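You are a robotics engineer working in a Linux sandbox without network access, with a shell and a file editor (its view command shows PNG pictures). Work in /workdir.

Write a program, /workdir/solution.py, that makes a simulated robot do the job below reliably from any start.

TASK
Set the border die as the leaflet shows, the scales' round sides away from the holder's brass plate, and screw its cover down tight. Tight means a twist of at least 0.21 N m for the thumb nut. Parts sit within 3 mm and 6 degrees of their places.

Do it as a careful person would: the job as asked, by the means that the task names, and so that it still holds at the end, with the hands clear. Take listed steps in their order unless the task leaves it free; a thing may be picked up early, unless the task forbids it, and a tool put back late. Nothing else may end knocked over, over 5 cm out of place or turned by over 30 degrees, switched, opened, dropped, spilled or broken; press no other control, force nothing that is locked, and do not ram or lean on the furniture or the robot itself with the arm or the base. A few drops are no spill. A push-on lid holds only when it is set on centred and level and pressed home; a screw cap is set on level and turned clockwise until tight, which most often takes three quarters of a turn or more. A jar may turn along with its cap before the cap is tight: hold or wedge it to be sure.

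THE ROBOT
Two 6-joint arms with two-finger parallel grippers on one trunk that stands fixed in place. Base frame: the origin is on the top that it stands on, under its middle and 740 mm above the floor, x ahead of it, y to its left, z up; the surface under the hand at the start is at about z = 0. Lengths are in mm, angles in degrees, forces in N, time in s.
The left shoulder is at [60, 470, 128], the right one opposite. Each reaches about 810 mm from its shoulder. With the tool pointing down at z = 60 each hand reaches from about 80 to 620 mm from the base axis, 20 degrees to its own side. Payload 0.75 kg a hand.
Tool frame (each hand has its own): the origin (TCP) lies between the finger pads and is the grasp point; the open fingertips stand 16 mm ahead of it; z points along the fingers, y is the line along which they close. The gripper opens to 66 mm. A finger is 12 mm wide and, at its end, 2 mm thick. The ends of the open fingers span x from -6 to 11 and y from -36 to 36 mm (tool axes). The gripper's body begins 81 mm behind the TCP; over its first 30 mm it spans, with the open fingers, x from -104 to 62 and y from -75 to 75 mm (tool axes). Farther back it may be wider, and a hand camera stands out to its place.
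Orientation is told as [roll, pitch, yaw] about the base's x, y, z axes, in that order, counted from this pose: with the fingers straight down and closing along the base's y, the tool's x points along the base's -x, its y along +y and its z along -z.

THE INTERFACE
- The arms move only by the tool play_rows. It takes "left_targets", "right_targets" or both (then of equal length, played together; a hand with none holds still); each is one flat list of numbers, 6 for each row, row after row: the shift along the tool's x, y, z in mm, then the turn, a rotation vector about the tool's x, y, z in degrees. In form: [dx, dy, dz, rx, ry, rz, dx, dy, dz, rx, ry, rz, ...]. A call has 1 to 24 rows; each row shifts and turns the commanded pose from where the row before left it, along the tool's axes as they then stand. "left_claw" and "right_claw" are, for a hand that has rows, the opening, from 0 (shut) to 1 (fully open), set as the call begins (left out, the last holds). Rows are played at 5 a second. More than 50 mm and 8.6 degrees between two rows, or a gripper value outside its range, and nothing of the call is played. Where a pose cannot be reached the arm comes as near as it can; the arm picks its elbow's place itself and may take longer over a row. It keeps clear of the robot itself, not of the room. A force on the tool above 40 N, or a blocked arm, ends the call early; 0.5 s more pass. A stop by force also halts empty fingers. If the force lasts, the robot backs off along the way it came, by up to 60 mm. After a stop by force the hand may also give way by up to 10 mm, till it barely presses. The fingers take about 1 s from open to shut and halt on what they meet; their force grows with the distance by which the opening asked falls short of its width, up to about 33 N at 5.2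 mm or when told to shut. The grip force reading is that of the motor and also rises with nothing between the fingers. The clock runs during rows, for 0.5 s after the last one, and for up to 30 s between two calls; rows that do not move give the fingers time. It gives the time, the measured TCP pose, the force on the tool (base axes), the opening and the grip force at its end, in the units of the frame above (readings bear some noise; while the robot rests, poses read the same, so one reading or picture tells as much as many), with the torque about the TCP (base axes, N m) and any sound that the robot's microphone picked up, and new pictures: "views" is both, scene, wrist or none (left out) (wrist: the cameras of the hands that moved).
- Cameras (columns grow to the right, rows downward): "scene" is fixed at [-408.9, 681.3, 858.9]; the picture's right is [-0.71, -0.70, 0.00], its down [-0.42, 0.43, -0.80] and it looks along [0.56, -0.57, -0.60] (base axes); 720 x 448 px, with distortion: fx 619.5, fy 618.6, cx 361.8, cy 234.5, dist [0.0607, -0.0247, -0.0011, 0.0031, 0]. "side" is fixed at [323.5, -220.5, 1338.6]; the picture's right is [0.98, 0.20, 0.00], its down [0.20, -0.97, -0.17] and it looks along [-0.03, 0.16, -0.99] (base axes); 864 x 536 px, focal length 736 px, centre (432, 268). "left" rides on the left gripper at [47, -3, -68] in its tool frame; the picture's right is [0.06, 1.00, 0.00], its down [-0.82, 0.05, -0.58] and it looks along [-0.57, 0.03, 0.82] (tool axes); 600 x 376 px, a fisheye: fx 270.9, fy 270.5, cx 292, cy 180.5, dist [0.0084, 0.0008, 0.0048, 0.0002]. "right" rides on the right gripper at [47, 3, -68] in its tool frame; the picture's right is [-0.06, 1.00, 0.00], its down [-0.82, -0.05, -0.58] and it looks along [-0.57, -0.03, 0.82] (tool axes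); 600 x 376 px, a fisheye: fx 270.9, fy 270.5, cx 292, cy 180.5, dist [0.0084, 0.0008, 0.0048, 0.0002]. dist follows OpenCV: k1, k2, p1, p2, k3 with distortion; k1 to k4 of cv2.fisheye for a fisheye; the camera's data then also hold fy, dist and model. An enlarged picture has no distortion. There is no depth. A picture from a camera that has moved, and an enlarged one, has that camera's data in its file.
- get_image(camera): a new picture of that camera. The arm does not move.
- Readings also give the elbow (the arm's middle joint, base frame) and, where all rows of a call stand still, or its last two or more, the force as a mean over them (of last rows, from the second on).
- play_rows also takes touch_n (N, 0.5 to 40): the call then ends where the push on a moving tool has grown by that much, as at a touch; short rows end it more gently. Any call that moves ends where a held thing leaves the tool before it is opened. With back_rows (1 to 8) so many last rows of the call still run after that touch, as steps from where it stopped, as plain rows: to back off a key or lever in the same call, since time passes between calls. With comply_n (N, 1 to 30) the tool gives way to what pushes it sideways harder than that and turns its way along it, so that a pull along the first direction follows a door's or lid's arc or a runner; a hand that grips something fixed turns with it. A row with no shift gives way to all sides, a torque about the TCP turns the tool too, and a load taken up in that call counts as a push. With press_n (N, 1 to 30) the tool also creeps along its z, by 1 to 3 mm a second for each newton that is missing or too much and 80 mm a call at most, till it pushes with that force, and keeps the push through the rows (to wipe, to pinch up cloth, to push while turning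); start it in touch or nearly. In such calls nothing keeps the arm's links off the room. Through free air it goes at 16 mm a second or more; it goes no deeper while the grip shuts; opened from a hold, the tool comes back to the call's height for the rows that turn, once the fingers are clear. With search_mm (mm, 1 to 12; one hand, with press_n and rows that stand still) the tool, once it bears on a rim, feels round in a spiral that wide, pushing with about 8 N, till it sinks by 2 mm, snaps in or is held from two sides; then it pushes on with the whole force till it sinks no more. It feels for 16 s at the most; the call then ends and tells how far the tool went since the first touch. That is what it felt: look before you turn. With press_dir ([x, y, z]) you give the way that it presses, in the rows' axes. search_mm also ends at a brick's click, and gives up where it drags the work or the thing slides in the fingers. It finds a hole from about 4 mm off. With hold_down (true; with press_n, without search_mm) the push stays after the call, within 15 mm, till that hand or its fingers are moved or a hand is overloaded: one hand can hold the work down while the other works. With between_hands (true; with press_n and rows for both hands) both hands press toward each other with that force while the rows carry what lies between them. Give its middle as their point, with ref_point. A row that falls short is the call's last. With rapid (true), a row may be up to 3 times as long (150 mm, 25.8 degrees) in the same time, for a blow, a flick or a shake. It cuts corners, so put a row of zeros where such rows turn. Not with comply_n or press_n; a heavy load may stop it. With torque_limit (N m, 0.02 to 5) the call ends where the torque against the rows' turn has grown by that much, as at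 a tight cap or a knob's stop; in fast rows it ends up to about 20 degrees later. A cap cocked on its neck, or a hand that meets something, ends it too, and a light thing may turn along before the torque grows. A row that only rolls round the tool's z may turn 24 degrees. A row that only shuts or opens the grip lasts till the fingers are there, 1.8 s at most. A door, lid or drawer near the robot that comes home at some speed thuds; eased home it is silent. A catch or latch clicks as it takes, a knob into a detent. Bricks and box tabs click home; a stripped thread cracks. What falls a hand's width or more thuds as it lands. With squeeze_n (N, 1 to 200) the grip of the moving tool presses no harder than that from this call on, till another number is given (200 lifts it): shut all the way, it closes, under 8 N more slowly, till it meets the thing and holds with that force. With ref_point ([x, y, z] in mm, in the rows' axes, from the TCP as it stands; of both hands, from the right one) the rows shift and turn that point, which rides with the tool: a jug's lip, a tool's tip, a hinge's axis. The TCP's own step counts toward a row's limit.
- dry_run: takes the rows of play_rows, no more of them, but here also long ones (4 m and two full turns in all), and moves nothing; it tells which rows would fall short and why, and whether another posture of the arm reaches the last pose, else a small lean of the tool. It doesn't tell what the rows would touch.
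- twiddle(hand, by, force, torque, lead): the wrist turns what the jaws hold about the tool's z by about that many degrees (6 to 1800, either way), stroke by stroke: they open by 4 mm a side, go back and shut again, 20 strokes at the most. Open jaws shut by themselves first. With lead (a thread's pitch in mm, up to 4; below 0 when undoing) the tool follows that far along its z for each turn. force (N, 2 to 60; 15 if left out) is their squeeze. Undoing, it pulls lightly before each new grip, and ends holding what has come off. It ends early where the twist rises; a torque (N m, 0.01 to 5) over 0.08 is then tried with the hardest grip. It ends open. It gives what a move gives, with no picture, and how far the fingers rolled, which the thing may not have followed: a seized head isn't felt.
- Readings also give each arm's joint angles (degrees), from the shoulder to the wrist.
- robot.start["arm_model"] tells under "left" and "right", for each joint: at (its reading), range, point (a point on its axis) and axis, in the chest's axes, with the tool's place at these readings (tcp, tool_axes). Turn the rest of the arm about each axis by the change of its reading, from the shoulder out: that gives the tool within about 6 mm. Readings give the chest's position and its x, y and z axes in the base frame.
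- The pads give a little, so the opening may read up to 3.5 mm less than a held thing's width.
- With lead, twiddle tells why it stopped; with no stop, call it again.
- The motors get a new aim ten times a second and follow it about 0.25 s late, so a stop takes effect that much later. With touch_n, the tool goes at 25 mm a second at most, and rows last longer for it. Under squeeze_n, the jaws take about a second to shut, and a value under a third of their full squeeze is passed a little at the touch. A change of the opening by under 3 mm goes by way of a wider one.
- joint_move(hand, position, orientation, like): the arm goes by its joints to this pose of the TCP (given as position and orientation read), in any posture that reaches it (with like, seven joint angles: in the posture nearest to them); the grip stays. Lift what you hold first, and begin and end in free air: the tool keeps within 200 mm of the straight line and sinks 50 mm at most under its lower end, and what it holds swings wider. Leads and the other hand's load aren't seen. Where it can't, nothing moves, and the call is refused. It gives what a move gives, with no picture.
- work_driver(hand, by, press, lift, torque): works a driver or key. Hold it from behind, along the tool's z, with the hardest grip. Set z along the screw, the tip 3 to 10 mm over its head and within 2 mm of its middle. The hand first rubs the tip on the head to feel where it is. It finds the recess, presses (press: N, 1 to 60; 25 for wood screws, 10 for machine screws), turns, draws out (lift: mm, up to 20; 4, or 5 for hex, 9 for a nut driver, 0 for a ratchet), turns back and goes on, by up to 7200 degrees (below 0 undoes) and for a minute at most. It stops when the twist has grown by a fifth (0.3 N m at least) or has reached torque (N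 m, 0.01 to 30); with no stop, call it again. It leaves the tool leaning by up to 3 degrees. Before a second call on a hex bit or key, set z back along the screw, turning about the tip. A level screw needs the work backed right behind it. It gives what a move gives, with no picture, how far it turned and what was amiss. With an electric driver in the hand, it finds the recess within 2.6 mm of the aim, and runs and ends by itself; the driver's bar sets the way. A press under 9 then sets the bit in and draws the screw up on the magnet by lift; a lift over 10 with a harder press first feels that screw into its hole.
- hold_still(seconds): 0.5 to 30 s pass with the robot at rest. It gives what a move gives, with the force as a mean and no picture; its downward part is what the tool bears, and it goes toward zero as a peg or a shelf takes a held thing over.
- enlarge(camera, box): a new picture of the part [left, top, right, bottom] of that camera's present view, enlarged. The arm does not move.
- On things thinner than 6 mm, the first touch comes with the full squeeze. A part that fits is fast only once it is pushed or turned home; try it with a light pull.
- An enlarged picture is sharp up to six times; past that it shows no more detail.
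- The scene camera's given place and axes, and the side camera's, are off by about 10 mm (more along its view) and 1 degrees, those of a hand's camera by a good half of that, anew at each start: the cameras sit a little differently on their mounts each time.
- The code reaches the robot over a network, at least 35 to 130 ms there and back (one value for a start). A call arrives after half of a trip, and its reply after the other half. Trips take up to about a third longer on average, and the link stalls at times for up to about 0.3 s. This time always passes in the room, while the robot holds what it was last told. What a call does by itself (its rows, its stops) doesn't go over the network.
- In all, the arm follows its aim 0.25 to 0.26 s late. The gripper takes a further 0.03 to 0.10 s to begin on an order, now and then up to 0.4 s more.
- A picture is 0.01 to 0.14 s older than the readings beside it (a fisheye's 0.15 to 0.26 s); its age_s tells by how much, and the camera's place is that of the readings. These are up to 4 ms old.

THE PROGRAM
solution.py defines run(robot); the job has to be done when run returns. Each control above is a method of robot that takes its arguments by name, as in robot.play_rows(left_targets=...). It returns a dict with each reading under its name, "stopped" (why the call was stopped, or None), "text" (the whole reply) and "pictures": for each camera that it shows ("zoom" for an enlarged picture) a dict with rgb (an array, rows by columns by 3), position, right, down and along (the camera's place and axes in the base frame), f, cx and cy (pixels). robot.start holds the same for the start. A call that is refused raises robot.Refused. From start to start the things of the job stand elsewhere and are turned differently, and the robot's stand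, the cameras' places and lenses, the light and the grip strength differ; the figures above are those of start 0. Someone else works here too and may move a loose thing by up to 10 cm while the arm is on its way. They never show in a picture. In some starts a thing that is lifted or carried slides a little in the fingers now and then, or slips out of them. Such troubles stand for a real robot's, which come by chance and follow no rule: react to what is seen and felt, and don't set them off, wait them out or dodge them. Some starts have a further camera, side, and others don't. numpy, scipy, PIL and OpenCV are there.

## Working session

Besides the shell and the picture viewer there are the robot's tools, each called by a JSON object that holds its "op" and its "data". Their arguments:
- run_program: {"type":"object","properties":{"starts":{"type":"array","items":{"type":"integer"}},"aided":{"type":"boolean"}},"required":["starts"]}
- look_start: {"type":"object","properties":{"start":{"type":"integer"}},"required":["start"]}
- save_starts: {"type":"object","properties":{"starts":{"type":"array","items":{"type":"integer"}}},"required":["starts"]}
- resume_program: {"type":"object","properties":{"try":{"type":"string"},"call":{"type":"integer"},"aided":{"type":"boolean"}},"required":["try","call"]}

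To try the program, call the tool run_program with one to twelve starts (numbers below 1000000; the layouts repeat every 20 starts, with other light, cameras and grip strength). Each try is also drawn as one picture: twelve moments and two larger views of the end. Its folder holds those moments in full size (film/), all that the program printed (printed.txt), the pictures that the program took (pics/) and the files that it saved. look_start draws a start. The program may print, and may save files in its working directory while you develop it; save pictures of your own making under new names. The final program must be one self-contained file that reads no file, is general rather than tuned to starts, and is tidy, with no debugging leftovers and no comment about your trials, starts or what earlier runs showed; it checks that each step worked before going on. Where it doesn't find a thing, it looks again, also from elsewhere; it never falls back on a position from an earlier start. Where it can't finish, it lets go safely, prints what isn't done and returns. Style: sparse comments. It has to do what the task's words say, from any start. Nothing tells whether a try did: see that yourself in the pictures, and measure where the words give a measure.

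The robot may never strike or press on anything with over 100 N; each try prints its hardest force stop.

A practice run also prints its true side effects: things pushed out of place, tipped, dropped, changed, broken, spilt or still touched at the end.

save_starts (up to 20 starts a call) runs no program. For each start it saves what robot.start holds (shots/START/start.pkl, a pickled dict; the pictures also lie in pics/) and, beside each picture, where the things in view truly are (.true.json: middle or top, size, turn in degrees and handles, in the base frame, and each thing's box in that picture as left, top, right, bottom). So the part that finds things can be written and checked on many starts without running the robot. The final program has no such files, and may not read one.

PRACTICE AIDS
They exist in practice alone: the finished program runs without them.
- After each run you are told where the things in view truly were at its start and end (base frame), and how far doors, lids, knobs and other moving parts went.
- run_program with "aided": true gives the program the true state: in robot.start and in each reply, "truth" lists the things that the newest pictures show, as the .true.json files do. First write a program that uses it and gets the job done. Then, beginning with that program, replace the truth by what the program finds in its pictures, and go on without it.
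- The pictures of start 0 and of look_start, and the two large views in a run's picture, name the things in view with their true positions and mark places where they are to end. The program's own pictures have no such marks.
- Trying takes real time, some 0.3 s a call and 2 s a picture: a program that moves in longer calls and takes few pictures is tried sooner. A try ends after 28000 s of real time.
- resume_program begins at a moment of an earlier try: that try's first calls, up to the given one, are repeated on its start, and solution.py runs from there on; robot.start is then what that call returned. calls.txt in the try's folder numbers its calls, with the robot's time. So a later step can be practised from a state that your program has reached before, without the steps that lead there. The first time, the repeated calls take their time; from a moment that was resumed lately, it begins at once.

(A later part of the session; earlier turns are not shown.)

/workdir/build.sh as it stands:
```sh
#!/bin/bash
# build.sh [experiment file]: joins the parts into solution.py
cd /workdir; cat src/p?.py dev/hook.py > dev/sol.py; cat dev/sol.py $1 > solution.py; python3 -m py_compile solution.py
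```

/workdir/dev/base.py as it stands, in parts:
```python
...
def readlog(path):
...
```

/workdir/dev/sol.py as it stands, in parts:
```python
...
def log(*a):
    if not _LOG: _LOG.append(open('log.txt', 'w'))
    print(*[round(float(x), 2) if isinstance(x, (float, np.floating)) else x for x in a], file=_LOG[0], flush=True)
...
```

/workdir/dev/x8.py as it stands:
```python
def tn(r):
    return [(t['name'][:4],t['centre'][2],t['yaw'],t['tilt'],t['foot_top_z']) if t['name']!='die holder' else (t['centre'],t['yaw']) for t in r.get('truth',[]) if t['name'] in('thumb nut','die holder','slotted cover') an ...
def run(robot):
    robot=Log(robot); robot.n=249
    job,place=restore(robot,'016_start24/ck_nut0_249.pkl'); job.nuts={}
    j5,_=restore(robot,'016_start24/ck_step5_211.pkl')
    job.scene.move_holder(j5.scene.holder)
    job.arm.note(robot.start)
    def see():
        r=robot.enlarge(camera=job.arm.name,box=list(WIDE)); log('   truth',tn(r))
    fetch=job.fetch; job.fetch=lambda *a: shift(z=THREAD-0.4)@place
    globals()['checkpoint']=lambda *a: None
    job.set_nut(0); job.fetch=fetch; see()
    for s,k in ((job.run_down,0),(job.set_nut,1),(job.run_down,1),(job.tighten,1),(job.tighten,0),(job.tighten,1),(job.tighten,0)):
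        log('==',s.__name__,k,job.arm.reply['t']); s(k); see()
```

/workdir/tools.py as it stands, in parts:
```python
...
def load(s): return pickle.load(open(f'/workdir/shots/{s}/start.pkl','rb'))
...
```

```bash
cd /workdir && cat src/p5.py; cat lg.sh calls.py show.py rv.py t23.py
```

```text
# ---------------------------------------------------------------- planning

STANDOFF = 52  # how far back along the fingers a grip is looked at and left
PADS = shift(2, 0, 11)  # where the fingers bear on a part


class Grip:
    """A pose of the tool in a part's frame, leaning about the line on which the fingers close."""

    def __init__(self, kind, spin, lean, shallow=False):
        height, self.width, depth = {"nut": (19.5, 29.5, 4.5), "cover": (4.5, 37.8, 8.5)}.get(kind, (35, 15.7, 8))
        depth = 2.5 if shallow else min(depth, 4) if abs(lean) > 15 else depth
        centred = kind == "nut" and lean == 0  # a nut is twirled about the tool's own axis
        self.pose = pose([0, 0, height], rot(spin * DEG * EZ) @ DOWN @ rot(lean * DEG * EY)) @ shift(
            x=0 if centred else -3, z=depth - 16)
        self.lean, self.final = abs(lean), centred if kind == "nut" else abs(lean) <= 15
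        self.cost = 1.5 * shallow + 0.5 * (lean != 0)


LEANS = (0, *range(15, 181, 15), *range(-15, -180, -15))
GRIPS = {kind: [Grip(kind, spin, lean) for spin in range(0, 360, 90) for lean in LEANS] for kind in HUES} | {
    "nut": [Grip("nut", spin, lean) for spin in range(0, 360, 30) for lean in (LEANS if spin % 90 == 0 else [0])],
    "cover": [Grip("cover", spin, lean, shallow) for spin in (90, 270) for lean in (0, 15, -15) for shallow in (0, 1)]}


def clamped(part, held):
    """A hold made square to the fingers, and the weights of a prior that leaves it free to slide and pivot."""
    across = held[1, :3] * ([1, 1, 0] if part.kind == "nut" else abs(held[1, :3]) == abs(held[1, :3]).max())
    held = PADS @ turn(np.cross(held[:3, :3] @ unit(across), EY)) @ inv(PADS) @ held
    held[1, 3] -= apply(held, part.shape.middle)[1]
    R, p = held[:3, :3], (inv(PADS) @ held)[:3, 3]
    A = np.block([[R, np.cross(p, R.T).T], [np.zeros((3, 3)), R]])
    return held, A.T @ spread([4, 0.8, 4], [0.8, 1 if part.kind == "nut" else 4, 0.8]) @ A


def clearance(solids, points, margins=0.0):
    return min(((planes[:, :3] @ points.T - planes[:, 3:]).max(0) - margins).min() for planes in solids)


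class Move:
    def __init__(self, cost, arm=None, grip=None, target=None, final=False):
        self.cost, self.arm, self.grip, self.target, self.final = cost, arm, grip, target, final


class Planner:
    """Chooses how a part is gripped, and where it is set down if no grip takes it straight to a goal."""

    def __init__(self, scene, arms, part, goals):
        self.scene, self.arms, self.part, self.goals = scene, arms, part, goals
        self.solids, self.grips = scene.obstacles(without=part), GRIPS[part.kind]
        self.points = hand_points(self.grips[0].width + 11)
        self.margins = 0.5 + 0.05 * (16 - self.points[:, 2]).clip(0, 160)
        self.efforts, self.finishes = {}, {}

    def effort(self, arm, tool):
        """How awkward a pose of the open hand is, with the ways to and from it."""
        key = arm.name, np.round(tool[:3] * [20, 20, 20, 1]).astype(int).tobytes()
        if key not in self.efforts:
            self.efforts[key], lean, postures = np.inf, np.arccos(np.clip(-tool[2, 2], -1, 1)) / DEG, []
            for T in (shift(z=STANDOFF) @ tool, tool, tool @ shift(z=-STANDOFF)):
                postures.append(arm.ik(T) if lean < 76 else None)
                if postures[-1] is None:
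                    return np.inf
            gap = min(clearance(self.solids, apply(tool @ shift(z=-back), self.points), self.margins) + 0.05 * back
                      for back in (0, 14, 30))
            if gap > -2.5:
                stretch = max(0, 40 - min(q[2] for q in postures) / DEG) / 12
                roll = max(0, abs(postures[1][5]) / DEG - 150) / 20
                steep = (lean / 25) ** 2 + 0.6 * max(0, lean - 50)
                self.efforts[key] = steep + max(0, 4 - gap) ** 2 / 3 + stretch + roll
        return self.efforts[key]

    def finish(self, arm, grip):
        """The cheapest move to a goal with this grip."""
        if (arm, grip) not in self.finishes:
            moves, holder = [Move(np.inf)], self.scene.holder
            for goal in self.goals * grip.final:
                tool = goal @ grip.pose
                if self.part.kind == "nut":  # the camera, on the tool's x side, should see the holder
                    blind = 1 - unit(holder[:3, 3] - goal[:3, 3]) @ tool[:3, 0]
                elif abs(tool[:3, 1] @ holder[:3, 0]) > 0.9:
                    blind = 0.5 * (tool[:3, 0] @ holder[:3, 1] > 0)
                else:
                    continue
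                moves.append(Move(self.effort(arm, tool) + blind, arm, grip, goal, True))
            self.finishes[arm, grip] = min(moves, key=lambda m: m.cost)
        return self.finishes[arm, grip]

    def onward(self, place):
        """What it will cost to go on from a place where the part is set down."""
        upright = tilt(place) < 0.1
        grips = [(arm, grip) for arm in self.arms for grip in self.grips if (grip.final if upright else grip.lean == 45)]
        return min(self.effort(arm, place @ grip.pose) + grip.cost + (self.finish(arm, grip).cost if upright else 0)
                   for arm, grip in grips if not upright or self.finish(arm, grip).cost < np.inf)

    def spots(self):
        """Free, flat places, the handiest first."""
        ring = corners(np.r_[circle(34, 0, 16), circle(18, 0, 8)], 6, 30)
        points = [np.array([x, y, self.scene.floor(np.array([x, y]))]) for x in range(130, 400, 15)
                  for y in range(-240, 241, 30) if abs(self.scene.outside_board(np.array([x, y]))) > 24]
        points.sort(key=lambda p: norm(p - self.goals[0][:3, 3]) + norm(p - self.part.middle) / 4 + abs(p[1]) / 2)
        return (p for p in points if clearance(self.solids, ring + p) > 3)

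    def relay(self, picks, turns):
        best, since = Move(np.inf), 0
        for spot in self.spots():
            for R in turns:
                place = pose(spot - lowest(self.part.shape, R) * EZ * (R[2, 2] < 0.9), R)
                cost, arm, grip = min(((c + self.effort(a, place @ g.pose), a, g) for c, a, g in picks),
                                      key=lambda m: m[0])
                if cost < best.cost:
                    cost += self.onward(place) + 0.3 * since
                    best = Move(cost, arm, grip, place) if cost < best.cost else best
            since += best.cost < np.inf
            if since > 7:
                break
        return best

    def refuge(self, arm, held):
        """A pose on a free spot at which a part can be let go from its present hold."""
        now = (arm.pose @ held)[:3, :3]
        level_hand = (pose(R=rot(heading(arm.pose @ pose(R=DOWN)) * EZ) @ DOWN) @ held)[:3, :3]
        for turns in (STANDING, [now, level_hand]):
            for spot in self.spots():
                places = [pose(spot - R @ self.part.shape.middle * [1, 1, 0] - lowest(self.part.shape, R) * EZ, R)
                          for R in turns]
                place = min(places, key=lambda T: self.effort(arm, T @ inv(held)) + norm(T[:3, :3] - now))
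                if self.effort(arm, place @ inv(held)) < 12:
                    return place
        raise Trouble(f"there is no room to set the {self.part.kind} part down")

    def best(self):
        part = self.part
        bottom = min(apply(part.pose, part.shape.points), key=lambda p: p[2])
        start = shift(z=np.clip(self.scene.floor(bottom) - bottom[2], 0, 6)) @ part.pose
        picks = []
        for arm in self.arms:
            for grip in self.grips:
                cost = self.effort(arm, start @ grip.pose) + grip.cost
                if cost < np.inf:
                    way = untwist(inv(arm.pose) @ start @ grip.pose @ shift(z=-STANDOFF))
                    picks.append((cost + 1.2 * (norm(way[:3]) > 30 or norm(way[3:]) > 14 * DEG), arm, grip))
        picks.sort(key=lambda p: p[0])
        if not picks or not any(self.finish(a, g).cost < np.inf for a in self.arms for g in self.grips):
            raise Trouble(f"no way was found to grip or set the {part.kind} part")
        cost, arm, grip = min(((c + self.finish(a, g).cost, a, g) for c, a, g in picks), key=lambda m: m[0])
        moves = [Move(cost, arm, grip, self.finish(arm, grip).target, True)]
        if cost > 9 and part.kind != "cover":
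            moves.append(self.relay([p for p in picks if p[2].lean <= 75][:8] or picks[:1], STANDING))
            moves[-1].cost += 5
            if min(m.cost for m in moves) > 25 and tilt(part.pose) > 0.3:
                moves.append(self.relay(picks[:4], LYING[part.kind == "nut"]))
                moves[-1].cost += 18
        move = min(moves, key=lambda m: m.cost)
        if move.cost == np.inf:
            raise Trouble(f"no way was found to bring the {part.kind} part to its place")
        return move


STANDING = rests([0], range(0, 360, 30), [0])
LYING = [rests([lean], range(0, 360, 45), range(0, 360, 90)) for lean in (90, 70)]
#!/bin/bash
# lg.sh RUN [grep -v pattern]
cat /workdir/runs/$1*/log.txt | grep -v "${2:-settle\|\[pic\|  go \|  track}" | sed 's/  */ /g; s/\[ /[/g; s/ \]/]/g; s/; the commanded pose is now the measured one//g; s/stopped in row//g' | cut -c1-${3:-230}
import sys; from tools import *
run=glob.glob('runs/'+sys.argv[1]+'*')[0]; a,b=int(sys.argv[2]),int(sys.argv[3]); only=sys.argv[4] if len(sys.argv)>4 else None
last=0
for i,(nm,kw,r) in enumerate(readlog(run)):
    t=r.get('t',last)
    if a<=i<=b and (only is None or only in kw or only==nm):
        h='right' if 'right_targets' in kw or kw.get('hand')=='right' or kw.get('camera')=='right' else 'left'
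        extra=[l for l in r.get('text','').split('\n') if not l.startswith(('left_','right_','chest','t:','truth','left joints','right joints'))]
        print(i,nm,round(t-last,1),{k:v for k,v in kw.items() if 'targets' not in k and k not in('position','orientation','like','press_dir','hand','camera')},r.get(h+'_position'),r.get(h+'_orientation'),r.get(h+'_force'),r.get(h+'_width'),' '.join(extra)[:230] if nm!='enlarge' else '')
    last=t
import sys; from tools import *
run=glob.glob('runs/'+sys.argv[1]+'*')[0]; want=[int(x) for x in sys.argv[2].split(',')]; n=int(sys.argv[3]) if len(sys.argv)>3 else 3
sc=float(sys.argv[4]) if len(sys.argv)>4 else 1
ims=[]
for i,(nm,kw,r) in enumerate(readlog(run)):
    if i in want:
        for c,p in r.get('pictures',{}).items(): ims.append(lab(cv2.resize(p['rgb'],None,fx=sc,fy=sc,interpolation=cv2.INTER_AREA),i))
save('s.png',tile(ims,n))
"""replays the views of a run with a checkpoint's calibration"""
from tools import *
import sol; from sol import *
sol._LOG.append(open('/dev/null','w'))
class R0: pass
def views(runs, ck):
    job,extra=restore(None,ck); out={}; n=0
    for run in runs if isinstance(runs,list) else [runs]:
        run,upto=run if isinstance(run,tuple) else (run,10**9)
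        for i,(nm,kw,r) in enumerate(readlog(glob.glob('runs/'+run+'*')[0])):
            if i==0 and n: continue
            if n>upto: break
            if 'left_position' in r:
                for a in job.arms: a.note(r)
            if nm=='enlarge':
                a=job.arms[kw['camera']=='right']; a.robot=R0(); a.robot.enlarge=lambda **k: r
                v=a.picture(kw['box']); v.tool=a.pose; v.box=tuple(kw['box']); v.width=a.width; v.truth=r.get('truth'); out[n]=v
            n+=1
    return job,out
def deg(T): return untwist(T)/[1,1,1,DEG,DEG,DEG]
import sys; from tools import *
exec(open('dev/sol.py').read())
def surv(run):
    out=[]
    with open(glob.glob('runs/'+run+'*/survey.pkl')[0],'rb') as f:
        while True:
            try: out.append(vload(pickle.load(f)))
            except EOFError: return out
if __name__=='__main__':
    ims=[]
    for run,P in (('006_start2',(186,-296,14)),('016_start7',(162,235,13)),('016_start7',(172,-105,13))):
        for v in surv(run)[:8]:
            u=v.project(np.array(P,float))
            if v.shows(u[None],30)[0]: ims.append(overlay(v,[],u,35,4))
    L=readlog('runs/016_start7')
    for i in (497,499,501,502,503,504,505,508):
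        if 'zoom' in L[i][2].get('pictures',{}): ims.append(lab(cv2.resize(L[i][2]['pictures']['zoom']['rgb'][280:500,190:410],(280,280),interpolation=cv2.INTER_CUBIC),i))
    save('s.png',tile(ims[:15],5))
```

```bash
cd /workdir && sed -i "s/log('==',s.__name__,k,job.arm.reply\['t'\]); s(k); see()/log('==',s.__name__,k,job.arm.reply['t']); job.attempt(s,k); see()/" dev/x8.py && tail -2 dev/x8.py && ./build.sh dev/x8.py
```

```text
    for s,k in ((job.run_down,0),(job.set_nut,1),(job.run_down,1),(job.tighten,1),(job.tighten,0),(job.tighten,1),(job.tighten,0)):
        log('==',s.__name__,k,job.arm.reply['t']); job.attempt(s,k); see()
```

{"op": "resume_program", "data": {"try": "016_start24", "call": 249, "aided": true}}

```text
start 24: the program ran to its end; ended at 1486 s after 283 calls; force stops 0; side effects: none; picture: runs/022_start24/film.png
truly, at the start (base frame, mm): red scale die middle [211.0, -77.0, 35.0], turned 126.0 degrees; blue ring die middle [351.0, 136.0, 35.0], turned -7.0 degrees; green star die middle [436.0, -185.0, 35.0], turned 121.0 degrees; yellow diamond die middle [214.0, 217.0, 35.0], turned 103.0 degrees; blue ring die middle [328.0, -188.0, 35.0], turned 164.0 degrees; red scale die middle [241.0, 171.0, 35.0], turned 68.0 degrees; slotted cover middle [402.0, 30.0, 25.0], turned -90.0 degrees; thumb nut middle [355.0, 210.0, 25.0], turned -145.0 degrees; thumb nut middle [454.0, -258.0, 13.0], turned 102.0 degrees; die holder middle [294.0, 30.0, 42.0], turned -90.0 degrees; cream work board middle [320.0, 30.0, 10.0], turned -90.0 degrees; tumbler middle [306.0, -332.0, 29.0], turned -90.0 degrees; tumbler middle [225.0, -332.0, 29.0], turned -90.0 degrees; border die leaflet middle [575.0, 73.0, 133.0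], turned -93.0 degrees; tumbler middle [306.0, -413.0, 29.0], turned -90.0 degrees; tumbler middle [225.0, -413.0, 29.0], turned -90.0 degrees
truly, at the end (base frame, mm): red scale die middle [294.0, -44.0, 45.0], turned -91.0 degrees; blue ring die middle [295.0, 60.0, 45.0], turned -1.0 degrees; green star die middle [295.0, 34.0, 45.0], turned 89.0 degrees; yellow diamond die middle [294.0, 8.0, 45.0], turned 179.0 degrees; blue ring die middle [294.0, -18.0, 45.0], turned 179.0 degrees; red scale die middle [295.0, 86.0, 45.0], turned -90.0 degrees; slotted cover middle [294.0, 22.0, 48.0], turned -91.0 degrees; thumb nut middle [296.0, 119.0, 66.0], turned -143.0 degrees; thumb nut middle [293.0, -77.0, 66.0], turned -76.0 degrees; die holder middle [294.0, 21.0, 42.0], turned -91.0 degrees; cream work board middle [320.0, 30.0, 10.0], turned -90.0 degrees; tumbler middle [306.0, -413.0, 29.0], turned -90.0 degrees; tumbler middle [225.0, -413.0, 29.0], turned -90.0 degrees; tumbler middle [306.0, -494.0, 29.0], turned -90.0 degrees; tumbler middle [306.0, -332.0, 29.0], turned -90.0 degrees; tumbler middle [225.0, -494.0, 29.0], turned -90.0 degrees
```

```bash
cd /workdir && ./lg.sh 022 | head -120
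```

```text
 held 0.75 17 [1.16 -0.07 -1.54 0.83 -0.42 -0.04] [1.39 -0.09 15.26]
 holder [0.02 1.04 -0.13 0.08 0.15 -0.]
 depth [-0.29 -0.19 -10.04 -0.38 0.32 -0.24] [-1.5, 1.2, -0.3]
 depth [-0.28 -0.24 0.37 -0.46 0.27 -0.24] [-0.5, 0.7, 2.6]
 holder [0.02 -0.69 0.08 -0.2 0.05 0.06]
SITS nut 0.92 [0.1 0.06 -0.3 0.1 0.02 0.] 0.99
 truth [('slot', 49.0, -90.0, 0, [44.0, 53.0]), ('thum', 73.0, -84.0, 0, [60.0, 86.0]), ([294.0, 30.0, 42.0], -90.0)]
== run_down 0 550.1
 holder [0.01 -0.04 -0.01 -0.2 0.04 -0.01]
 stroke 47.48 [-0.04 0.14 0.32] [0.04, 0.09, 0.12]
 stroke 46.35 [-0.23 0.64 0.66] [-0.02, -0.14, 0.07]
 stroke 45.23 [0.24 0.11 0.39] [0.02, 0.1, 0.1]
 stroke 44.1 [0.15 0.62 0.72] [-0.17, 0.03, 0.14]
 stroke 42.98 [-0.73 0.83 1.43] [-0.05, -0.1, 0.06]
 stroke 41.92 [-0.17 0.62 0.68] [-0.09, -0.06, 0.07]
 truth [('slot', 49.0, -90.0, 0, [44.0, 53.0]), ('thum', 67.0, 122.0, 0, [54.0, 80.0]), ([294.0, 30.0, 42.0], -90.0)]
== set_nut 1 637.5
plan nut right 1.3 0 True [294.99 -65.99 60.53] 0.0
 look nut 0.78 [0.16 0.48 2.44] 0.0 0.0
plan nut right 0.1 0 True [294.99 -65.99 60.53] 0.0
 held 0.78 17 [0.41 0.13 1.25 0.44 0.2 0.18] [0.14 -0.58 18.96]
 grip 28.7 33.2
 held 0.67 17 [-0.2 -0.05 0.09 0.01 0.07 -0.02] [0.05 -0.08 19.05]
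 held 0.91 2 [-0.12 -0.07 4. -0.04 0.34 -0.] [-0.02 -0.14 23.06]
 holder [-0.59 -0.41 -0.36 -0.29 0.34 0.13]
 depth [0.31 -0.01 -10.44 0.09 0.04 -0.01] [1.8, 2.9, 2.5]
 depth [0.25 0.03 -0.14 -0.01 0.14 -0.01] [0.7, 2.3, 5.3]
 holder [0.41 0.1 0.03 -0.24 0.03 -0.15]
SITS nut 0.91 [-0.2 -0.14 0.35 0.4 -0.01 -0.] 0.99
 truth [('slot', 49.0, -90.0, 0, [44.0, 53.0]), ('thum', 67.0, 122.0, 0, [54.0, 80.0]), ('thum', 73.0, 12.0, 0, [60.0, 86.0]), ([294.0, 30.0, 42.0], -90.0)]
== run_down 1 692.6
 holder [-0.04 0. -0.02 -0.2 0.06 -0.03]
 [331 stopped:  9 (right hand): the torque grew by the amount asked]
 stroke 48.22 [-14.12 -1.68 0.73] [-0.03, 0.03, 0.05]
 [339 stopped:  5 (right hand): the held thing left the tool]
TROUBLE a part slipped out of the fingers
 holder [-0.02 -7.71 0.16 -0.06 -0.31 -0.17]
found tumbler 0.75 [305.96 -413.77 29.62] 0.0 0.14
found tumbler 0.7 [225.21 -412.12 27.98] 0.0 0.46
found tumbler 0.67 [225.79 -327.71 30.36] 0.0 0.34
 holder [-0.12 -1.07 0.46 -0.28 0.05 -0.09]
 stroke 47.1 [0.1 0.15 0.83] [-0.04, -0.03, -0.04]
 stroke 45.97 [-0.59 -0.46 2.05] [0.01, 0.0, -0.07]
 stroke 44.84 [-0.6 -0.16 1.99] [0.05, -0.06, -0.03]
 stroke 43.72 [-0.4 -0.36 0.81] [0.03, 0.04, -0.04]
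 stroke 42.59 [-0.5 -0.26 1.74] [-0.13, 0.04, -0.07]
 stroke 41.92 [0.11 -0.06 0.81] [-0.06, 0.06, -0.06]
 truth [('slot', 49.0, -90.0, 0, [44.0, 53.0]), ('thum', 67.0, 122.0, 0, [54.0, 80.0]), ('thum', 73.0, -18.0, 0, [60.0, 86.0]), ([294.0, 22.0, 42.0], -90.0)]
== tighten 1 851.7
 holder [0.36 0.09 -0.61 -0.33 -0.09 0.22]
 twiddle 0.34 270.0 3 None [-0.74 0.26 0.12]
 twiddle 0.34 270.0 3 None [0.61 -4.09 -15.24]
 twiddle 0.28 270.0 5 None [-0.62 -0.45 -0.78]
 twiddle 0.23 270.0 4 None [-0.03 0.35 -1.55]
TROUBLE a nut could not be made tight
 holder [-0.45 1.12 -0.05 -0.1 0.22 -0.19]
found tumbler 0.76 [305.24 -412.79 29.56] 0.0 0.07
found tumbler 0.71 [303.22 -325.38 30.84] 0.0 -0.01
found tumbler 0.68 [225.32 -410.91 28.68] 0.0 0.33
 holder [-0.45 -1.26 1.27 -0.42 0.01 0.18]
 twiddle 0.34 270.0 3 None [-1.42 -1.53 -6.]
 twiddle 0.34 270.0 4 None [0.08 -0.11 -3.78]
 twiddle 0.28 270.0 4 None [1.77 1.59 -3.53]
 twiddle 0.23 270.0 3 None [1.81 -4.43 -2.55]
TROUBLE a nut could not be made tight
 holder [0.21 0.9 -0.66 -0.12 0.37 -0.15]
found tumbler 0.72 [304.56 -412.11 29.73] 0.0 -0.17
found tumbler 0.7 [226.19 -409.46 29.31] 0.0 0.23
found tumbler 0.7 [302.97 -326.4 30.43] 0.0 -0.2
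found tumbler 0.62 [228.01 -326.92 31.46] 0.0 0.34
 holder [0.06 -0.25 -0.43 0. 0.03 0.06]
 [488 stopped: the twist at the wrist rose to the torque asked for]
 twiddle 0.34 76.0 2 the twist at the wrist rose to the torque asked for [0.04 0.05 -0.79]
 truth [('slot', 49.0, -90.0, 0, [44.0, 54.0]), ('thum', 67.0, 122.0, 0, [54.0, 80.0]), ('thum', 66.0, -75.0, 0, [53.0, 79.0]), ([294.0, 22.0, 42.0], -90.0)]
== tighten 0 1290.8
 holder [0.22 0.49 -0.56 -0.07 0.12 -0.03]
 twiddle 0.34 270.0 4 None [-0.49 0.04 -2.29]
 [506 stopped: the twist at the wrist rose to the torque asked for]
 twiddle 0.34 17.0 2 the twist at the wrist rose to the torque asked for [-0.03 0.43 -1.44]
 truth [('slot', 48.0, -90.0, 0, [44.0, 53.0]), ('thum', 66.0, -143.0, 0, [53.0, 79.0]), ('thum', 66.0, -75.0, 0, [53.0, 79.0]), ([294.0, 22.0, 42.0], -90.0)]
== tighten 1 1361.8
 holder [-0.3 -0.81 0.68 -0.1 0.06 -0.07]
 [517 stopped: the twist at the wrist rose to the torque asked for]
 twiddle 0.34 182.0 5 the twist at the wrist rose to the torque asked for [1.63 -2.96 -12.38]
 truth [('slot', 48.0, -90.0, 0, [44.0, 53.0]), ('thum', 66.0, -143.0, 0, [53.0, 79.0]), ('thum', 66.0, -76.0, 0, [53.0, 79.0]), ([294.0, 21.0, 42.0], -91.0)]
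== tighten 0 1447.4
 holder [-0.38 -0.04 -0.53 -0.07 0.17 -0.37]
 [529 stopped: the twist at the wrist rose to the torque asked for]
 twiddle 0.34 32.0 2 the twist at the wrist rose to the torque asked for [-4.19 7.65 -0.32]
 truth [('slot', 48.0, -91.0, 0, [44.0, 53.0]), ('thum', 66.0, -143.0, 0, [53.0, 79.0]), ('thum', 66.0, -76.0, 0, [53.0, 79.0]), ([294.0, 21.0, 42.0], -91.0)]
```

View /workdir/runs/022_start24/film.png

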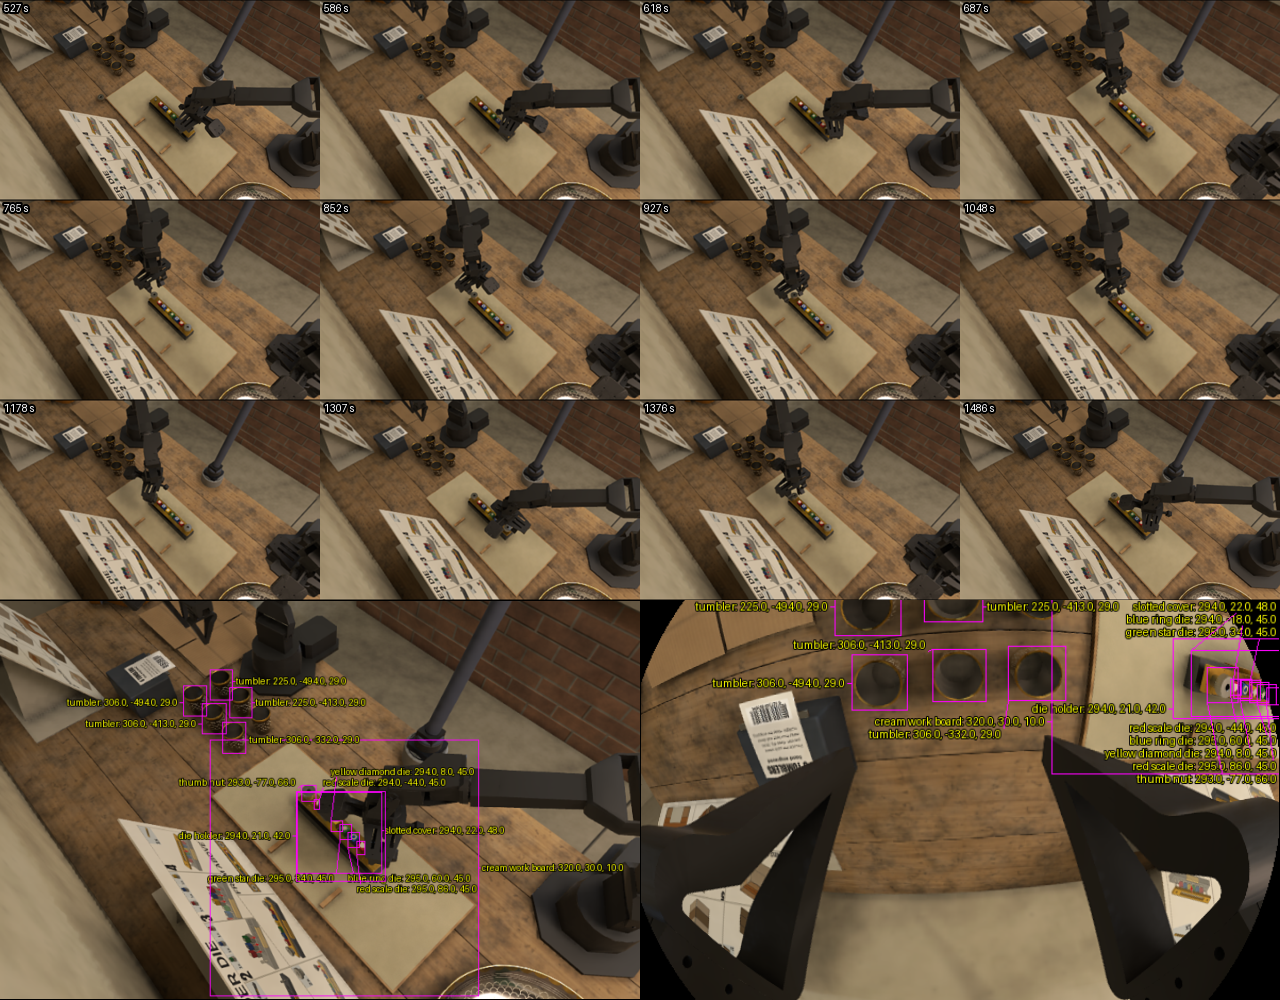

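```bash
cd /workdir && python3 calls.py 022 72 95 | cut -c1-260
```

```text
72 play_rows 2.2 {} [296.2, -70.1, 96.3] [-0.5, -1.1, -89.2] [0.7, 2.3, 5.3] 28.7 
73 play_rows 2.0 {'right_claw': 0.6015151515151516} [296.3, -69.7, 96.3] [-0.4, -1.0, -89.2] [1.3, 1.8, -0.8] 39.7 
74 play_rows 3.2 {} [296.1, -70.3, 140.8] [-0.5, -1.3, -89.3] [0.4, 0.4, 0.2] 39.7 
75 enlarge 0.0 {'box': [100, 0, 500, 150]} None None None None 
76 enlarge 0.0 {'box': [100, 0, 500, 150]} None None None None 
77 enlarge 0.0 {'box': [100, 0, 500, 150]} None None None None 
78 play_rows 3.5 {'right_claw': 0.6212121212121212} [296.0, -70.0, 107.8] [-0.6, -1.0, -89.2] [-1.7, -3.6, -1.3] 41.2 
79 play_rows 2.6 {} [296.8, -68.7, 92.1] [-0.2, -0.4, -89.2] [1.8, 3.8, 0.9] 41.2 
80 play_rows 0.8 {} [296.3, -69.5, 91.9] [-0.2, -0.7, -104.9] [-0.6, -2.7, 0.5] 41.2 
81 play_rows 1.6 {'squeeze_n': 14, 'right_claw': 0.0} [296.2, -69.0, 91.9] [-0.2, -0.6, -105.4] [1.3, 2.5, 2.2] 29.0 
82 play_rows 3.1 {'torque_limit': 0.14} [282.0, -71.4, 92.7] [-1.8, 2.2, 8.4] [-1.4, -0.7, 2.9] 20.0 stopped in row 9 (right hand): the torque grew by the amount asked; the commanded pose is now the measured one
83 play_rows 2.3 {'squeeze_n': 200, 'right_claw': 0.6212121212121212} [282.1, -71.1, 92.7] [-1.7, 2.2, 8.3] [1.8, 3.3, 0.6] 40.6 
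84 joint_move 0.7 {} [281.8, -71.6, 92.7] [-1.8, 2.3, 8.3] [0.8, 1.3, -0.4] 40.6 
85 play_rows 1.6 {} [268.4, -56.0, 96.7] [-1.8, -0.5, -101.5] [0.5, 13.0, -1.8] 40.3 
86 play_rows 2.6 {} [298.2, -70.8, 95.9] [-0.1, -0.7, -101.9] [1.4, 2.3, 2.3] 40.6 
87 play_rows 1.8 {} [293.3, -69.9, 90.5] [-0.5, -1.5, -101.4] [-1.9, -2.2, -0.7] 40.6 
88 play_rows 1.8 {} [296.0, -69.3, 90.7] [-0.3, -0.9, -101.6] [1.3, 2.5, -1.4] 40.6 
89 play_rows 1.7 {'squeeze_n': 14, 'right_claw': 0.0} [296.8, -70.2, 90.7] [-0.3, -1.0, -101.6] [2.8, 4.5, 0.6] 26.7 
90 play_rows 2.7 {'torque_limit': 0.14} [280.7, -62.6, 90.7] [-1.4, 0.9, -35.0] [1.8, 3.9, 0.0] 0.0 stopped in row 5 (right hand): the held thing left the tool; the commanded pose is now the measured one
91 play_rows 1.0 {'right_claw': 0.0} [280.0, -63.9, 90.6] [-1.9, 0.7, -35.4] [-2.3, -3.8, -0.8] 0.0 
92 play_rows 2.7 {} [279.9, -63.7, 135.4] [-2.5, 0.7, -35.6] [-0.2, 0.9, 0.0] 0.0 
93 joint_move 0.8 {} [280.4, -63.1, 135.7] [-2.2, 0.8, -35.6] [1.7, 3.8, -0.4] 0.0 
94 play_rows 3.1 {'right_claw': 1.0} [412.9, -72.4, 222.2] [5.5, -4.1, 0.0] [-7.8, -9.2, -4.7] 66.1 
95 enlarge 0.0 {'box': [100, 0, 500, 150]} None None None None 
```

```bash
cd /workdir && python3 calls.py 022 0 400 twiddle | cut -c1-400; cat runs/022_start24/printed.txt | tail -20 | cut -c1-400
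```

```text
154 twiddle 18.6 {'by': 270, 'force': 33, 'torque': 0.34, 'lead': 1.25} [295.5, -78.2, 85.7] [-0.5, -1.2, -89.4] [-1.2, -3.3, -0.5] 44.7 fingers rolled: 270.0 strokes: 3
159 twiddle 42.5 {'by': 270, 'force': 33, 'torque': 0.34, 'lead': 1.25} [296.8, -82.5, 70.3] [-0.9, -0.7, -91.6] [2.8, 5.2, 0.6] 65.5 fingers rolled: 270.0 strokes: 3
164 twiddle 33.5 {'by': 270, 'force': 33, 'torque': 0.28, 'lead': 1.25} [295.6, -78.9, 84.8] [-0.8, -1.1, -92.4] [0.7, 1.9, 0.8] 44.7 fingers rolled: 270.0 strokes: 5
167 twiddle 26.5 {'by': 270, 'force': 33, 'torque': 0.23, 'lead': 1.25} [296.2, -78.1, 84.0] [-0.5, -0.8, -90.0] [-0.2, -0.1, -1.1] 44.7 fingers rolled: 270.0 strokes: 4
197 twiddle 23.7 {'by': 270, 'force': 33, 'torque': 0.34, 'lead': 1.25} [293.9, -80.1, 80.8] [-0.7, -1.1, -91.3] [-2.0, -1.7, -1.6] 65.8 fingers rolled: 270.0 strokes: 3
203 twiddle 26.7 {'by': 270, 'force': 33, 'torque': 0.34, 'lead': 1.25} [295.4, -78.7, 83.0] [-0.5, -0.9, -91.6] [3.9, 3.3, 0.9] 44.7 fingers rolled: 270.0 strokes: 4
208 twiddle 58.1 {'by': 270, 'force': 33, 'torque': 0.28, 'lead': 1.25} [297.1, -77.0, 83.2] [-0.3, 0.1, -58.2] [1.3, 1.6, 0.1] 65.8 fingers rolled: 270.0 strokes: 4
212 twiddle 36.4 {'by': 270, 'force': 33, 'torque': 0.23, 'lead': 1.25} [297.1, -83.0, 84.2] [-0.1, -0.1, -92.9] [3.1, 4.8, -0.1] 66.1 fingers rolled: 270.0 strokes: 3
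239 twiddle 15.0 {'by': 270, 'force': 33, 'torque': 0.34, 'lead': 1.25} [295.5, -77.9, 84.9] [-0.9, 0.1, -17.8] [1.6, 3.1, 1.3] 44.7 fingers rolled: 76.0 strokes: 2 stopped: the twist at the wrist rose to the torque asked for
251 twiddle 26.5 {'by': 270, 'force': 33, 'torque': 0.34, 'lead': 1.25} [292.2, 122.0, 82.9] [-2.3, 1.6, -22.3] [-0.6, -1.3, -1.3] 44.7 fingers rolled: 270.0 strokes: 4
257 twiddle 13.6 {'by': 270, 'force': 33, 'torque': 0.34, 'lead': 1.25} [292.6, 122.4, 83.7] [-2.3, 1.1, -42.4] [0.4, 1.0, 0.0] 44.7 fingers rolled: 17.0 strokes: 2 stopped: the twist at the wrist rose to the torque asked for
268 twiddle 63.9 {'by': 270, 'force': 33, 'torque': 0.34, 'lead': 1.25} [296.8, -81.2, 73.1] [-1.1, 0.1, -42.6] [-0.1, -0.2, -0.2] 65.8 fingers rolled: 182.0 strokes: 5 stopped: the twist at the wrist rose to the torque asked for
280 twiddle 14.5 {'by': 270, 'force': 33, 'torque': 0.34, 'lead': 1.25} [288.3, 128.6, 84.7] [-2.5, 2.8, -52.6] [-1.6, 1.7, 0.2] 44.1 fingers rolled: 32.0 strokes: 2 stopped: the twist at the wrist rose to the torque asked for
```

```bash
cd /workdir && cat > t40.py <<'E'
import sys; from tools import *
run=glob.glob('runs/'+sys.argv[1]+'*')[0]; a,b=int(sys.argv[2]),int(sys.argv[3])
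L=readlog(run)
for i,(nm,kw,r) in enumerate(L):
    if a<=i<=b and nm!='enlarge':
        h='right' if 'right_targets' in kw or kw.get('hand')=='right' else 'left'
        rows=np.array(kw.get(h+'_targets',[0]*6)).reshape(-1,6)
        print(i,nm,len(rows),rows.sum(0).round(1),rows[0].round(3),r[h+'_joint angles'],r[h+'_torque'],r[h+'_width'],r[h+'_gripper_force'])
E
python3 t40.py 022 78 90; python3 t40.py 022 120 135; python3 - <<'E'
import pickle,glob
from tools import *
s=pickle.load(open(glob.glob('/workdir/shots/0/start.pkl')[0],'rb'))
print(s['arm_model']['right']['range'], s['arm_model']['left']['range'])
E
```

```text
78 play_rows 12 [ 0.8  0.4 37.1  0.1  0.1  0.1] [-0.35  0.06  6.82  0.18 -0.23  0.03] [59.5, 24.0, 0.0, 79.5, 0.0, 77.5, 148.6] [0.06, -0.05, 0.0] 41.2 0.1
79 play_rows 10 [ 0.4  0.2 15.3 -0.   0.1 -0.1] [-0.33 -0.21  4.39  0.12 -0.19 -0.02] [59.5, 24.7, 0.0, 81.6, 0.0, 74.2, 148.6] [-0.08, -0.01, -0.04] 41.2 0.1
80 play_rows 1 [ 0.  -0.  -0.   0.  -0.  16.2] [ 0.01 -0.01 -0.    0.01 -0.   16.22] [59.5, 24.7, 0.0, 81.6, 0.0, 74.4, 164.3] [0.1, -0.01, 0.06] 41.2 0.1
81 play_rows 2 [0. 0. 0. 0. 0. 0.] [-0.  0. -0.  0.  0.  0.] [59.5, 24.7, 0.0, 81.6, 0.0, 74.3, 164.8] [-0.04, 0.21, -0.01] 29.0 12.7
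82 play_rows 21 [  -0.2    0.3    0.    -0.3    0.  -330. ] [ -0.01   0.01   0.    -0.01   0.   -15.71] [60.6, 24.4, 0.0, 82.0, 0.7, 76.4, 51.9] [-0.03, 0.03, 0.05] 20.0 9.1
83 play_rows 2 [0. 0. 0. 0. 0. 0.] [ 0.  0. -0.  0.  0.  0.] [60.6, 24.4, 0.0, 82.0, 0.8, 76.3, 52.0] [-0.08, 0.0, 0.01] 40.6 0.1
84 joint_move 1 [0 0 0 0 0 0] [0 0 0 0 0 0] [60.6, 24.4, 0.0, 82.0, 0.8, 76.4, 52.0] [0.08, 0.0, -0.05] 40.6 0.2
85 play_rows 5 [  0.1  -0.1  -0.    0.1  -0.  112.9] [ 0.02 -0.02 -0.    0.02 -0.   22.58] [62.6, 24.4, 0.0, 81.2, 1.6, 75.4, 163.6] [0.1, -0.04, 0.42] 40.3 0.1
86 play_rows 10 [ 4.3 13.3  0.4 -1.2  1.5 -2.9] [ 7.69 -4.09  2.2  -0.06  1.3  -2.81] [59.2, 24.5, 0.0, 81.2, -0.1, 75.0, 161.0] [-0.07, -0.02, 0.06] 40.6 0.0
87 play_rows 6 [ 0.2 -1.2  2.   0.1 -0.1 -0.2] [-0.09 -4.52  7.52  0.42 -0.74 -0.67] [59.7, 25.0, 0.0, 81.4, 0.0, 75.2, 161.1] [0.04, -0.07, -0.04] 40.6 0.0
88 play_rows 6 [ 0.2  1.3 -0.7 -0.1  0.3  0.1] [ 0.91  4.45 -5.05 -0.32  0.97  0.23] [59.5, 24.9, 0.0, 81.4, 0.0, 74.6, 161.1] [0.03, -0.09, -0.04] 40.6 0.3
89 play_rows 2 [0. 0. 0. 0. 0. 0.] [-0. -0.  0. -0.  0.  0.] [59.4, 24.9, 0.0, 81.5, 0.0, 74.6, 161.0] [-0.04, 0.16, 0.06] 26.7 12.0
90 play_rows 21 [  -0.2    0.3    0.    -0.3    0.  -325.9] [ -0.01   0.01   0.    -0.01   0.   -15.52] [61.1, 24.9, 0.0, 81.5, 1.1, 74.9, 95.7] [-0.02, 0.02, 0.04] 0.0 0.0
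120 play_rows 21 [  -0.2    0.3    0.    -0.3    0.  -329.4] [ -0.01   0.01   0.    -0.01   0.   -15.69] [59.0, 23.3, 0.0, 83.8, 0.0, 73.9, -164.6] [-0.04, -0.03, -0.04] 29.6 12.4
121 play_rows 2 [0. 0. 0. 0. 0. 0.] [ 0.  0.  0.  0. -0. -0.] [59.0, 23.3, 0.0, 83.8, 0.0, 73.9, -165.0] [-0.06, -0.04, -0.02] 40.6 0.2
122 play_rows 15 [  0.3  -0.2  -0.    0.3  -0.  330. ] [ 0.02 -0.02 -0.    0.02 -0.   22.  ] [59.0, 23.3, 0.0, 83.8, -0.1, 74.2, 164.7] [0.06, 0.04, 0.04] 40.6 0.0
123 play_rows 2 [0. 0. 0. 0. 0. 0.] [ 0.  0.  0.  0. -0. -0.] [59.0, 23.3, 0.0, 83.7, 0.0, 74.2, 165.0] [-0.15, -0.02, -0.03] 29.0 12.7
124 play_rows 21 [  -0.2    0.3    0.    -0.3    0.  -330. ] [ -0.01   0.01   0.    -0.01   0.   -15.71] [59.0, 23.3, 0.0, 83.8, 0.1, 74.1, -164.4] [0.01, 0.0, -0.07] 29.0 13.0
125 play_rows 2 [0. 0. 0. 0. 0. 0.] [ 0.  0.  0.  0. -0. -0.] [59.0, 23.3, 0.0, 83.8, 0.1, 74.0, -164.5] [-0.09, 0.04, 0.02] 40.9 0.0
126 play_rows 15 [  0.3  -0.2  -0.    0.3  -0.  330. ] [ 0.02 -0.02 -0.    0.02 -0.   22.  ] [59.0, 23.3, 0.0, 83.8, 0.0, 74.0, 164.3] [-0.13, 0.01, 0.07] 40.9 0.1
127 play_rows 6 [-0.1 -0.1  2.  -0.1 -0.  -0.9] [-1.32 -1.11  6.84  0.17 -0.55 -0.89] [59.0, 23.3, 0.0, 84.0, 0.0, 73.5, 164.5] [-0.08, 0.03, -0.01] 40.9 0.0
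128 play_rows 2 [0. 0. 0. 0. 0. 0.] [-0. -0.  0.  0. -0.  0.] [59.0, 23.3, 0.0, 84.0, -0.1, 73.6, 164.5] [-0.12, 0.03, -0.01] 29.0 12.8
129 play_rows 21 [  -0.2    0.3    0.    -0.3    0.  -329.2] [ -0.01   0.01   0.    -0.01   0.   -15.68] [59.0, 23.3, 0.0, 84.0, 0.0, 73.7, -164.6] [0.05, -0.06, -0.03] 29.0 13.1
130 play_rows 2 [0. 0. 0. 0. 0. 0.] [ 0. -0.  0.  0. -0. -0.] [59.0, 23.3, 0.0, 84.0, -0.3, 73.5, -164.8] [-0.05, 0.11, 0.02] 41.2 0.1
131 play_rows 15 [  0.3  -0.2  -0.    0.3  -0.  330. ] [ 0.02 -0.02 -0.    0.02 -0.   22.  ] [59.0, 23.3, 0.0, 84.0, -0.1, 73.6, 164.2] [-0.09, 0.0, 0.06] 41.2 0.0
132 play_rows 6 [-0.1 -0.1  1.6  0.  -0.1 -1.1] [-0.47  1.62  5.4   0.22 -0.41 -0.95] [58.8, 23.4, 0.0, 84.0, 0.0, 73.5, 163.8] [0.05, -0.08, 0.01] 41.2 0.1
133 play_rows 6 [ 0.1 -0.5  0.6 -0.  -0.1  0.1] [-0.29 -3.09  5.16  0.04 -0.57 -0.09] [59.1, 23.6, 0.0, 84.0, -0.1, 73.4, 164.1] [-0.04, -0.01, -0.08] 41.2 0.1
134 play_rows 2 [0. 0. 0. 0. 0. 0.] [ 0. -0.  0. -0.  0. -0.] [59.0, 23.6, 0.0, 84.1, 0.0, 73.6, 164.1] [-0.13, 0.01, -0.02] 29.6 11.9
135 play_rows 21 [  -0.2    0.3    0.    -0.3    0.  -329.1] [ -0.01   0.01   0.    -0.01   0.   -15.67] [59.0, 23.6, 0.0, 84.0, 0.0, 73.5, -164.6] [0.03, 0.04, -0.04] 29.6 11.6
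[[-175.0, 175.0], [-104.0, 70.0], [0.0, 0.0], [2.0, 178.0], [-175.0, 175.0], [-105.0, 126.0], [-175.0, 175.0]] [[-175.0, 175.0], [-104.0, 70.0], [0.0, 0.0], [2.0, 178.0], [-175.0, 175.0], [-105.0, 126.0], [-175.0, 175.0]]
```

```bash
cd /workdir && grep -h "^  grip" runs/0{06,11,16}*/log.txt | awk '{print $3}' | sort -n | uniq -c | sort -k2 -n | awk '{printf "%s:%s ",$2,$1}'; echo; for r in runs/0{06,11,16}*; do echo $r $(grep -h "^  grip" $r/log.txt | awk '{printf "%s ",$3}'); done
python3 - <<'E'
from tools import *
L=readlog('runs/022_start24')
for nm,kw,r in L[::-1]:
    if 'truth' in r:
        print([t for t in r['truth'] if t['name']=='thumb nut'][:1]); break
print(L[123][2]['text'][-900:])
E
```

```text
32.5:2 32.6:1 32.7:2 32.8:3 32.9:3 33.0:5 33.1:1 33.2:2 33.3:2 33.5:2 
runs/006_start2
runs/006_start5
runs/011_start24 32.8 33.0 32.6 33.0
runs/016_start24 32.9 32.5 33.3 33.2 32.9 32.7 32.8 33.0
runs/016_start7 33.0 32.8 33.0 33.2 32.5 33.5 32.7 33.1 33.3 32.9 33.5
[{'name': 'thumb nut', 'centre': [296.0, 119.0, 66.0], 'size': [30.0, 30.0, 26.0], 'yaw': -143.0, 'tilt': 0, 'foot_top_z': [53.0, 79.0]}]
t: 787.6
left_position: [288.3, 417.0, 274.4]
left_orientation: [-2.5, 0.5, 1.3]
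left_force: [0.6, -1.5, 1.1]
left_mean force: [0.77, -0.49, 0.11]
left_torque: [0.05, -0.03, 0.06]
left_width: 66.1
left_gripper_force: 0.0
left_joint angles: [10.9, -23.0, 0.0, 104.1, 2.6, 98.9, 12.5]
left_elbow: [-0.9, 481.9, 427.1]
right_position: [295.0, -79.5, 92.0]
right_orientation: [-0.3, -1.3, -106.1]
right_force: [-0.7, -0.9, -0.3]
right_mean force: [-0.57, -0.87, -0.17]
right_torque: [-0.15, -0.02, -0.03]
right_width: 29.0
right_gripper_force: 12.7
right_joint angles: [59.0, 23.3, 0.0, 83.7, 0.0, 74.2, 165.0]
right_elbow: [149.2, -321.0, 380.1]
right joints allow a turn about the tool's z of: [10.0, -340.0]
chest position: [0.0, 0.0, 128.0]
chest axes: [[1.0, 0.0, 0.0], [0.0, 1.0, 0.0], [0.0, 0.0, 1.0]]
```

```bash
cd /workdir && python3 - <<'E'
import pickle,glob,os
for run in sorted(glob.glob('runs/0*')):
    p=run+'/log.pkl'
    if not os.path.exists(p): continue
    m=0
    with open(p,'rb') as f:
        while True:
            try: nm,kw,r=pickle.load(f)
            except Exception: break
            m=max(m,r.get('left_gripper_force',0),r.get('right_gripper_force',0))
    print(run[5:],m,end='; ')
E
```

```text
003_start0 26.2; 004_start0 0.2; 004_start4 0.3; 004_start5 0.2; 005_start4 0.2; 006_start2 0.2; 006_start5 0.2; 007_start4 0.3; 008_start4 0.2; 009_start4 0.3; 010_start4 20.7; 011_start24 33.8; 012_start24 33.5; 013_start24 33.8; 014_start24 33.7; 015_start24 33.8; 016_start24 33.8; 016_start7 33.8; 017_start24 33.4; 018_start24 33.4; 019_start24 33.7; 020_start24 33.6; 021_start24 33.3; 022_start24 33.4; 
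```

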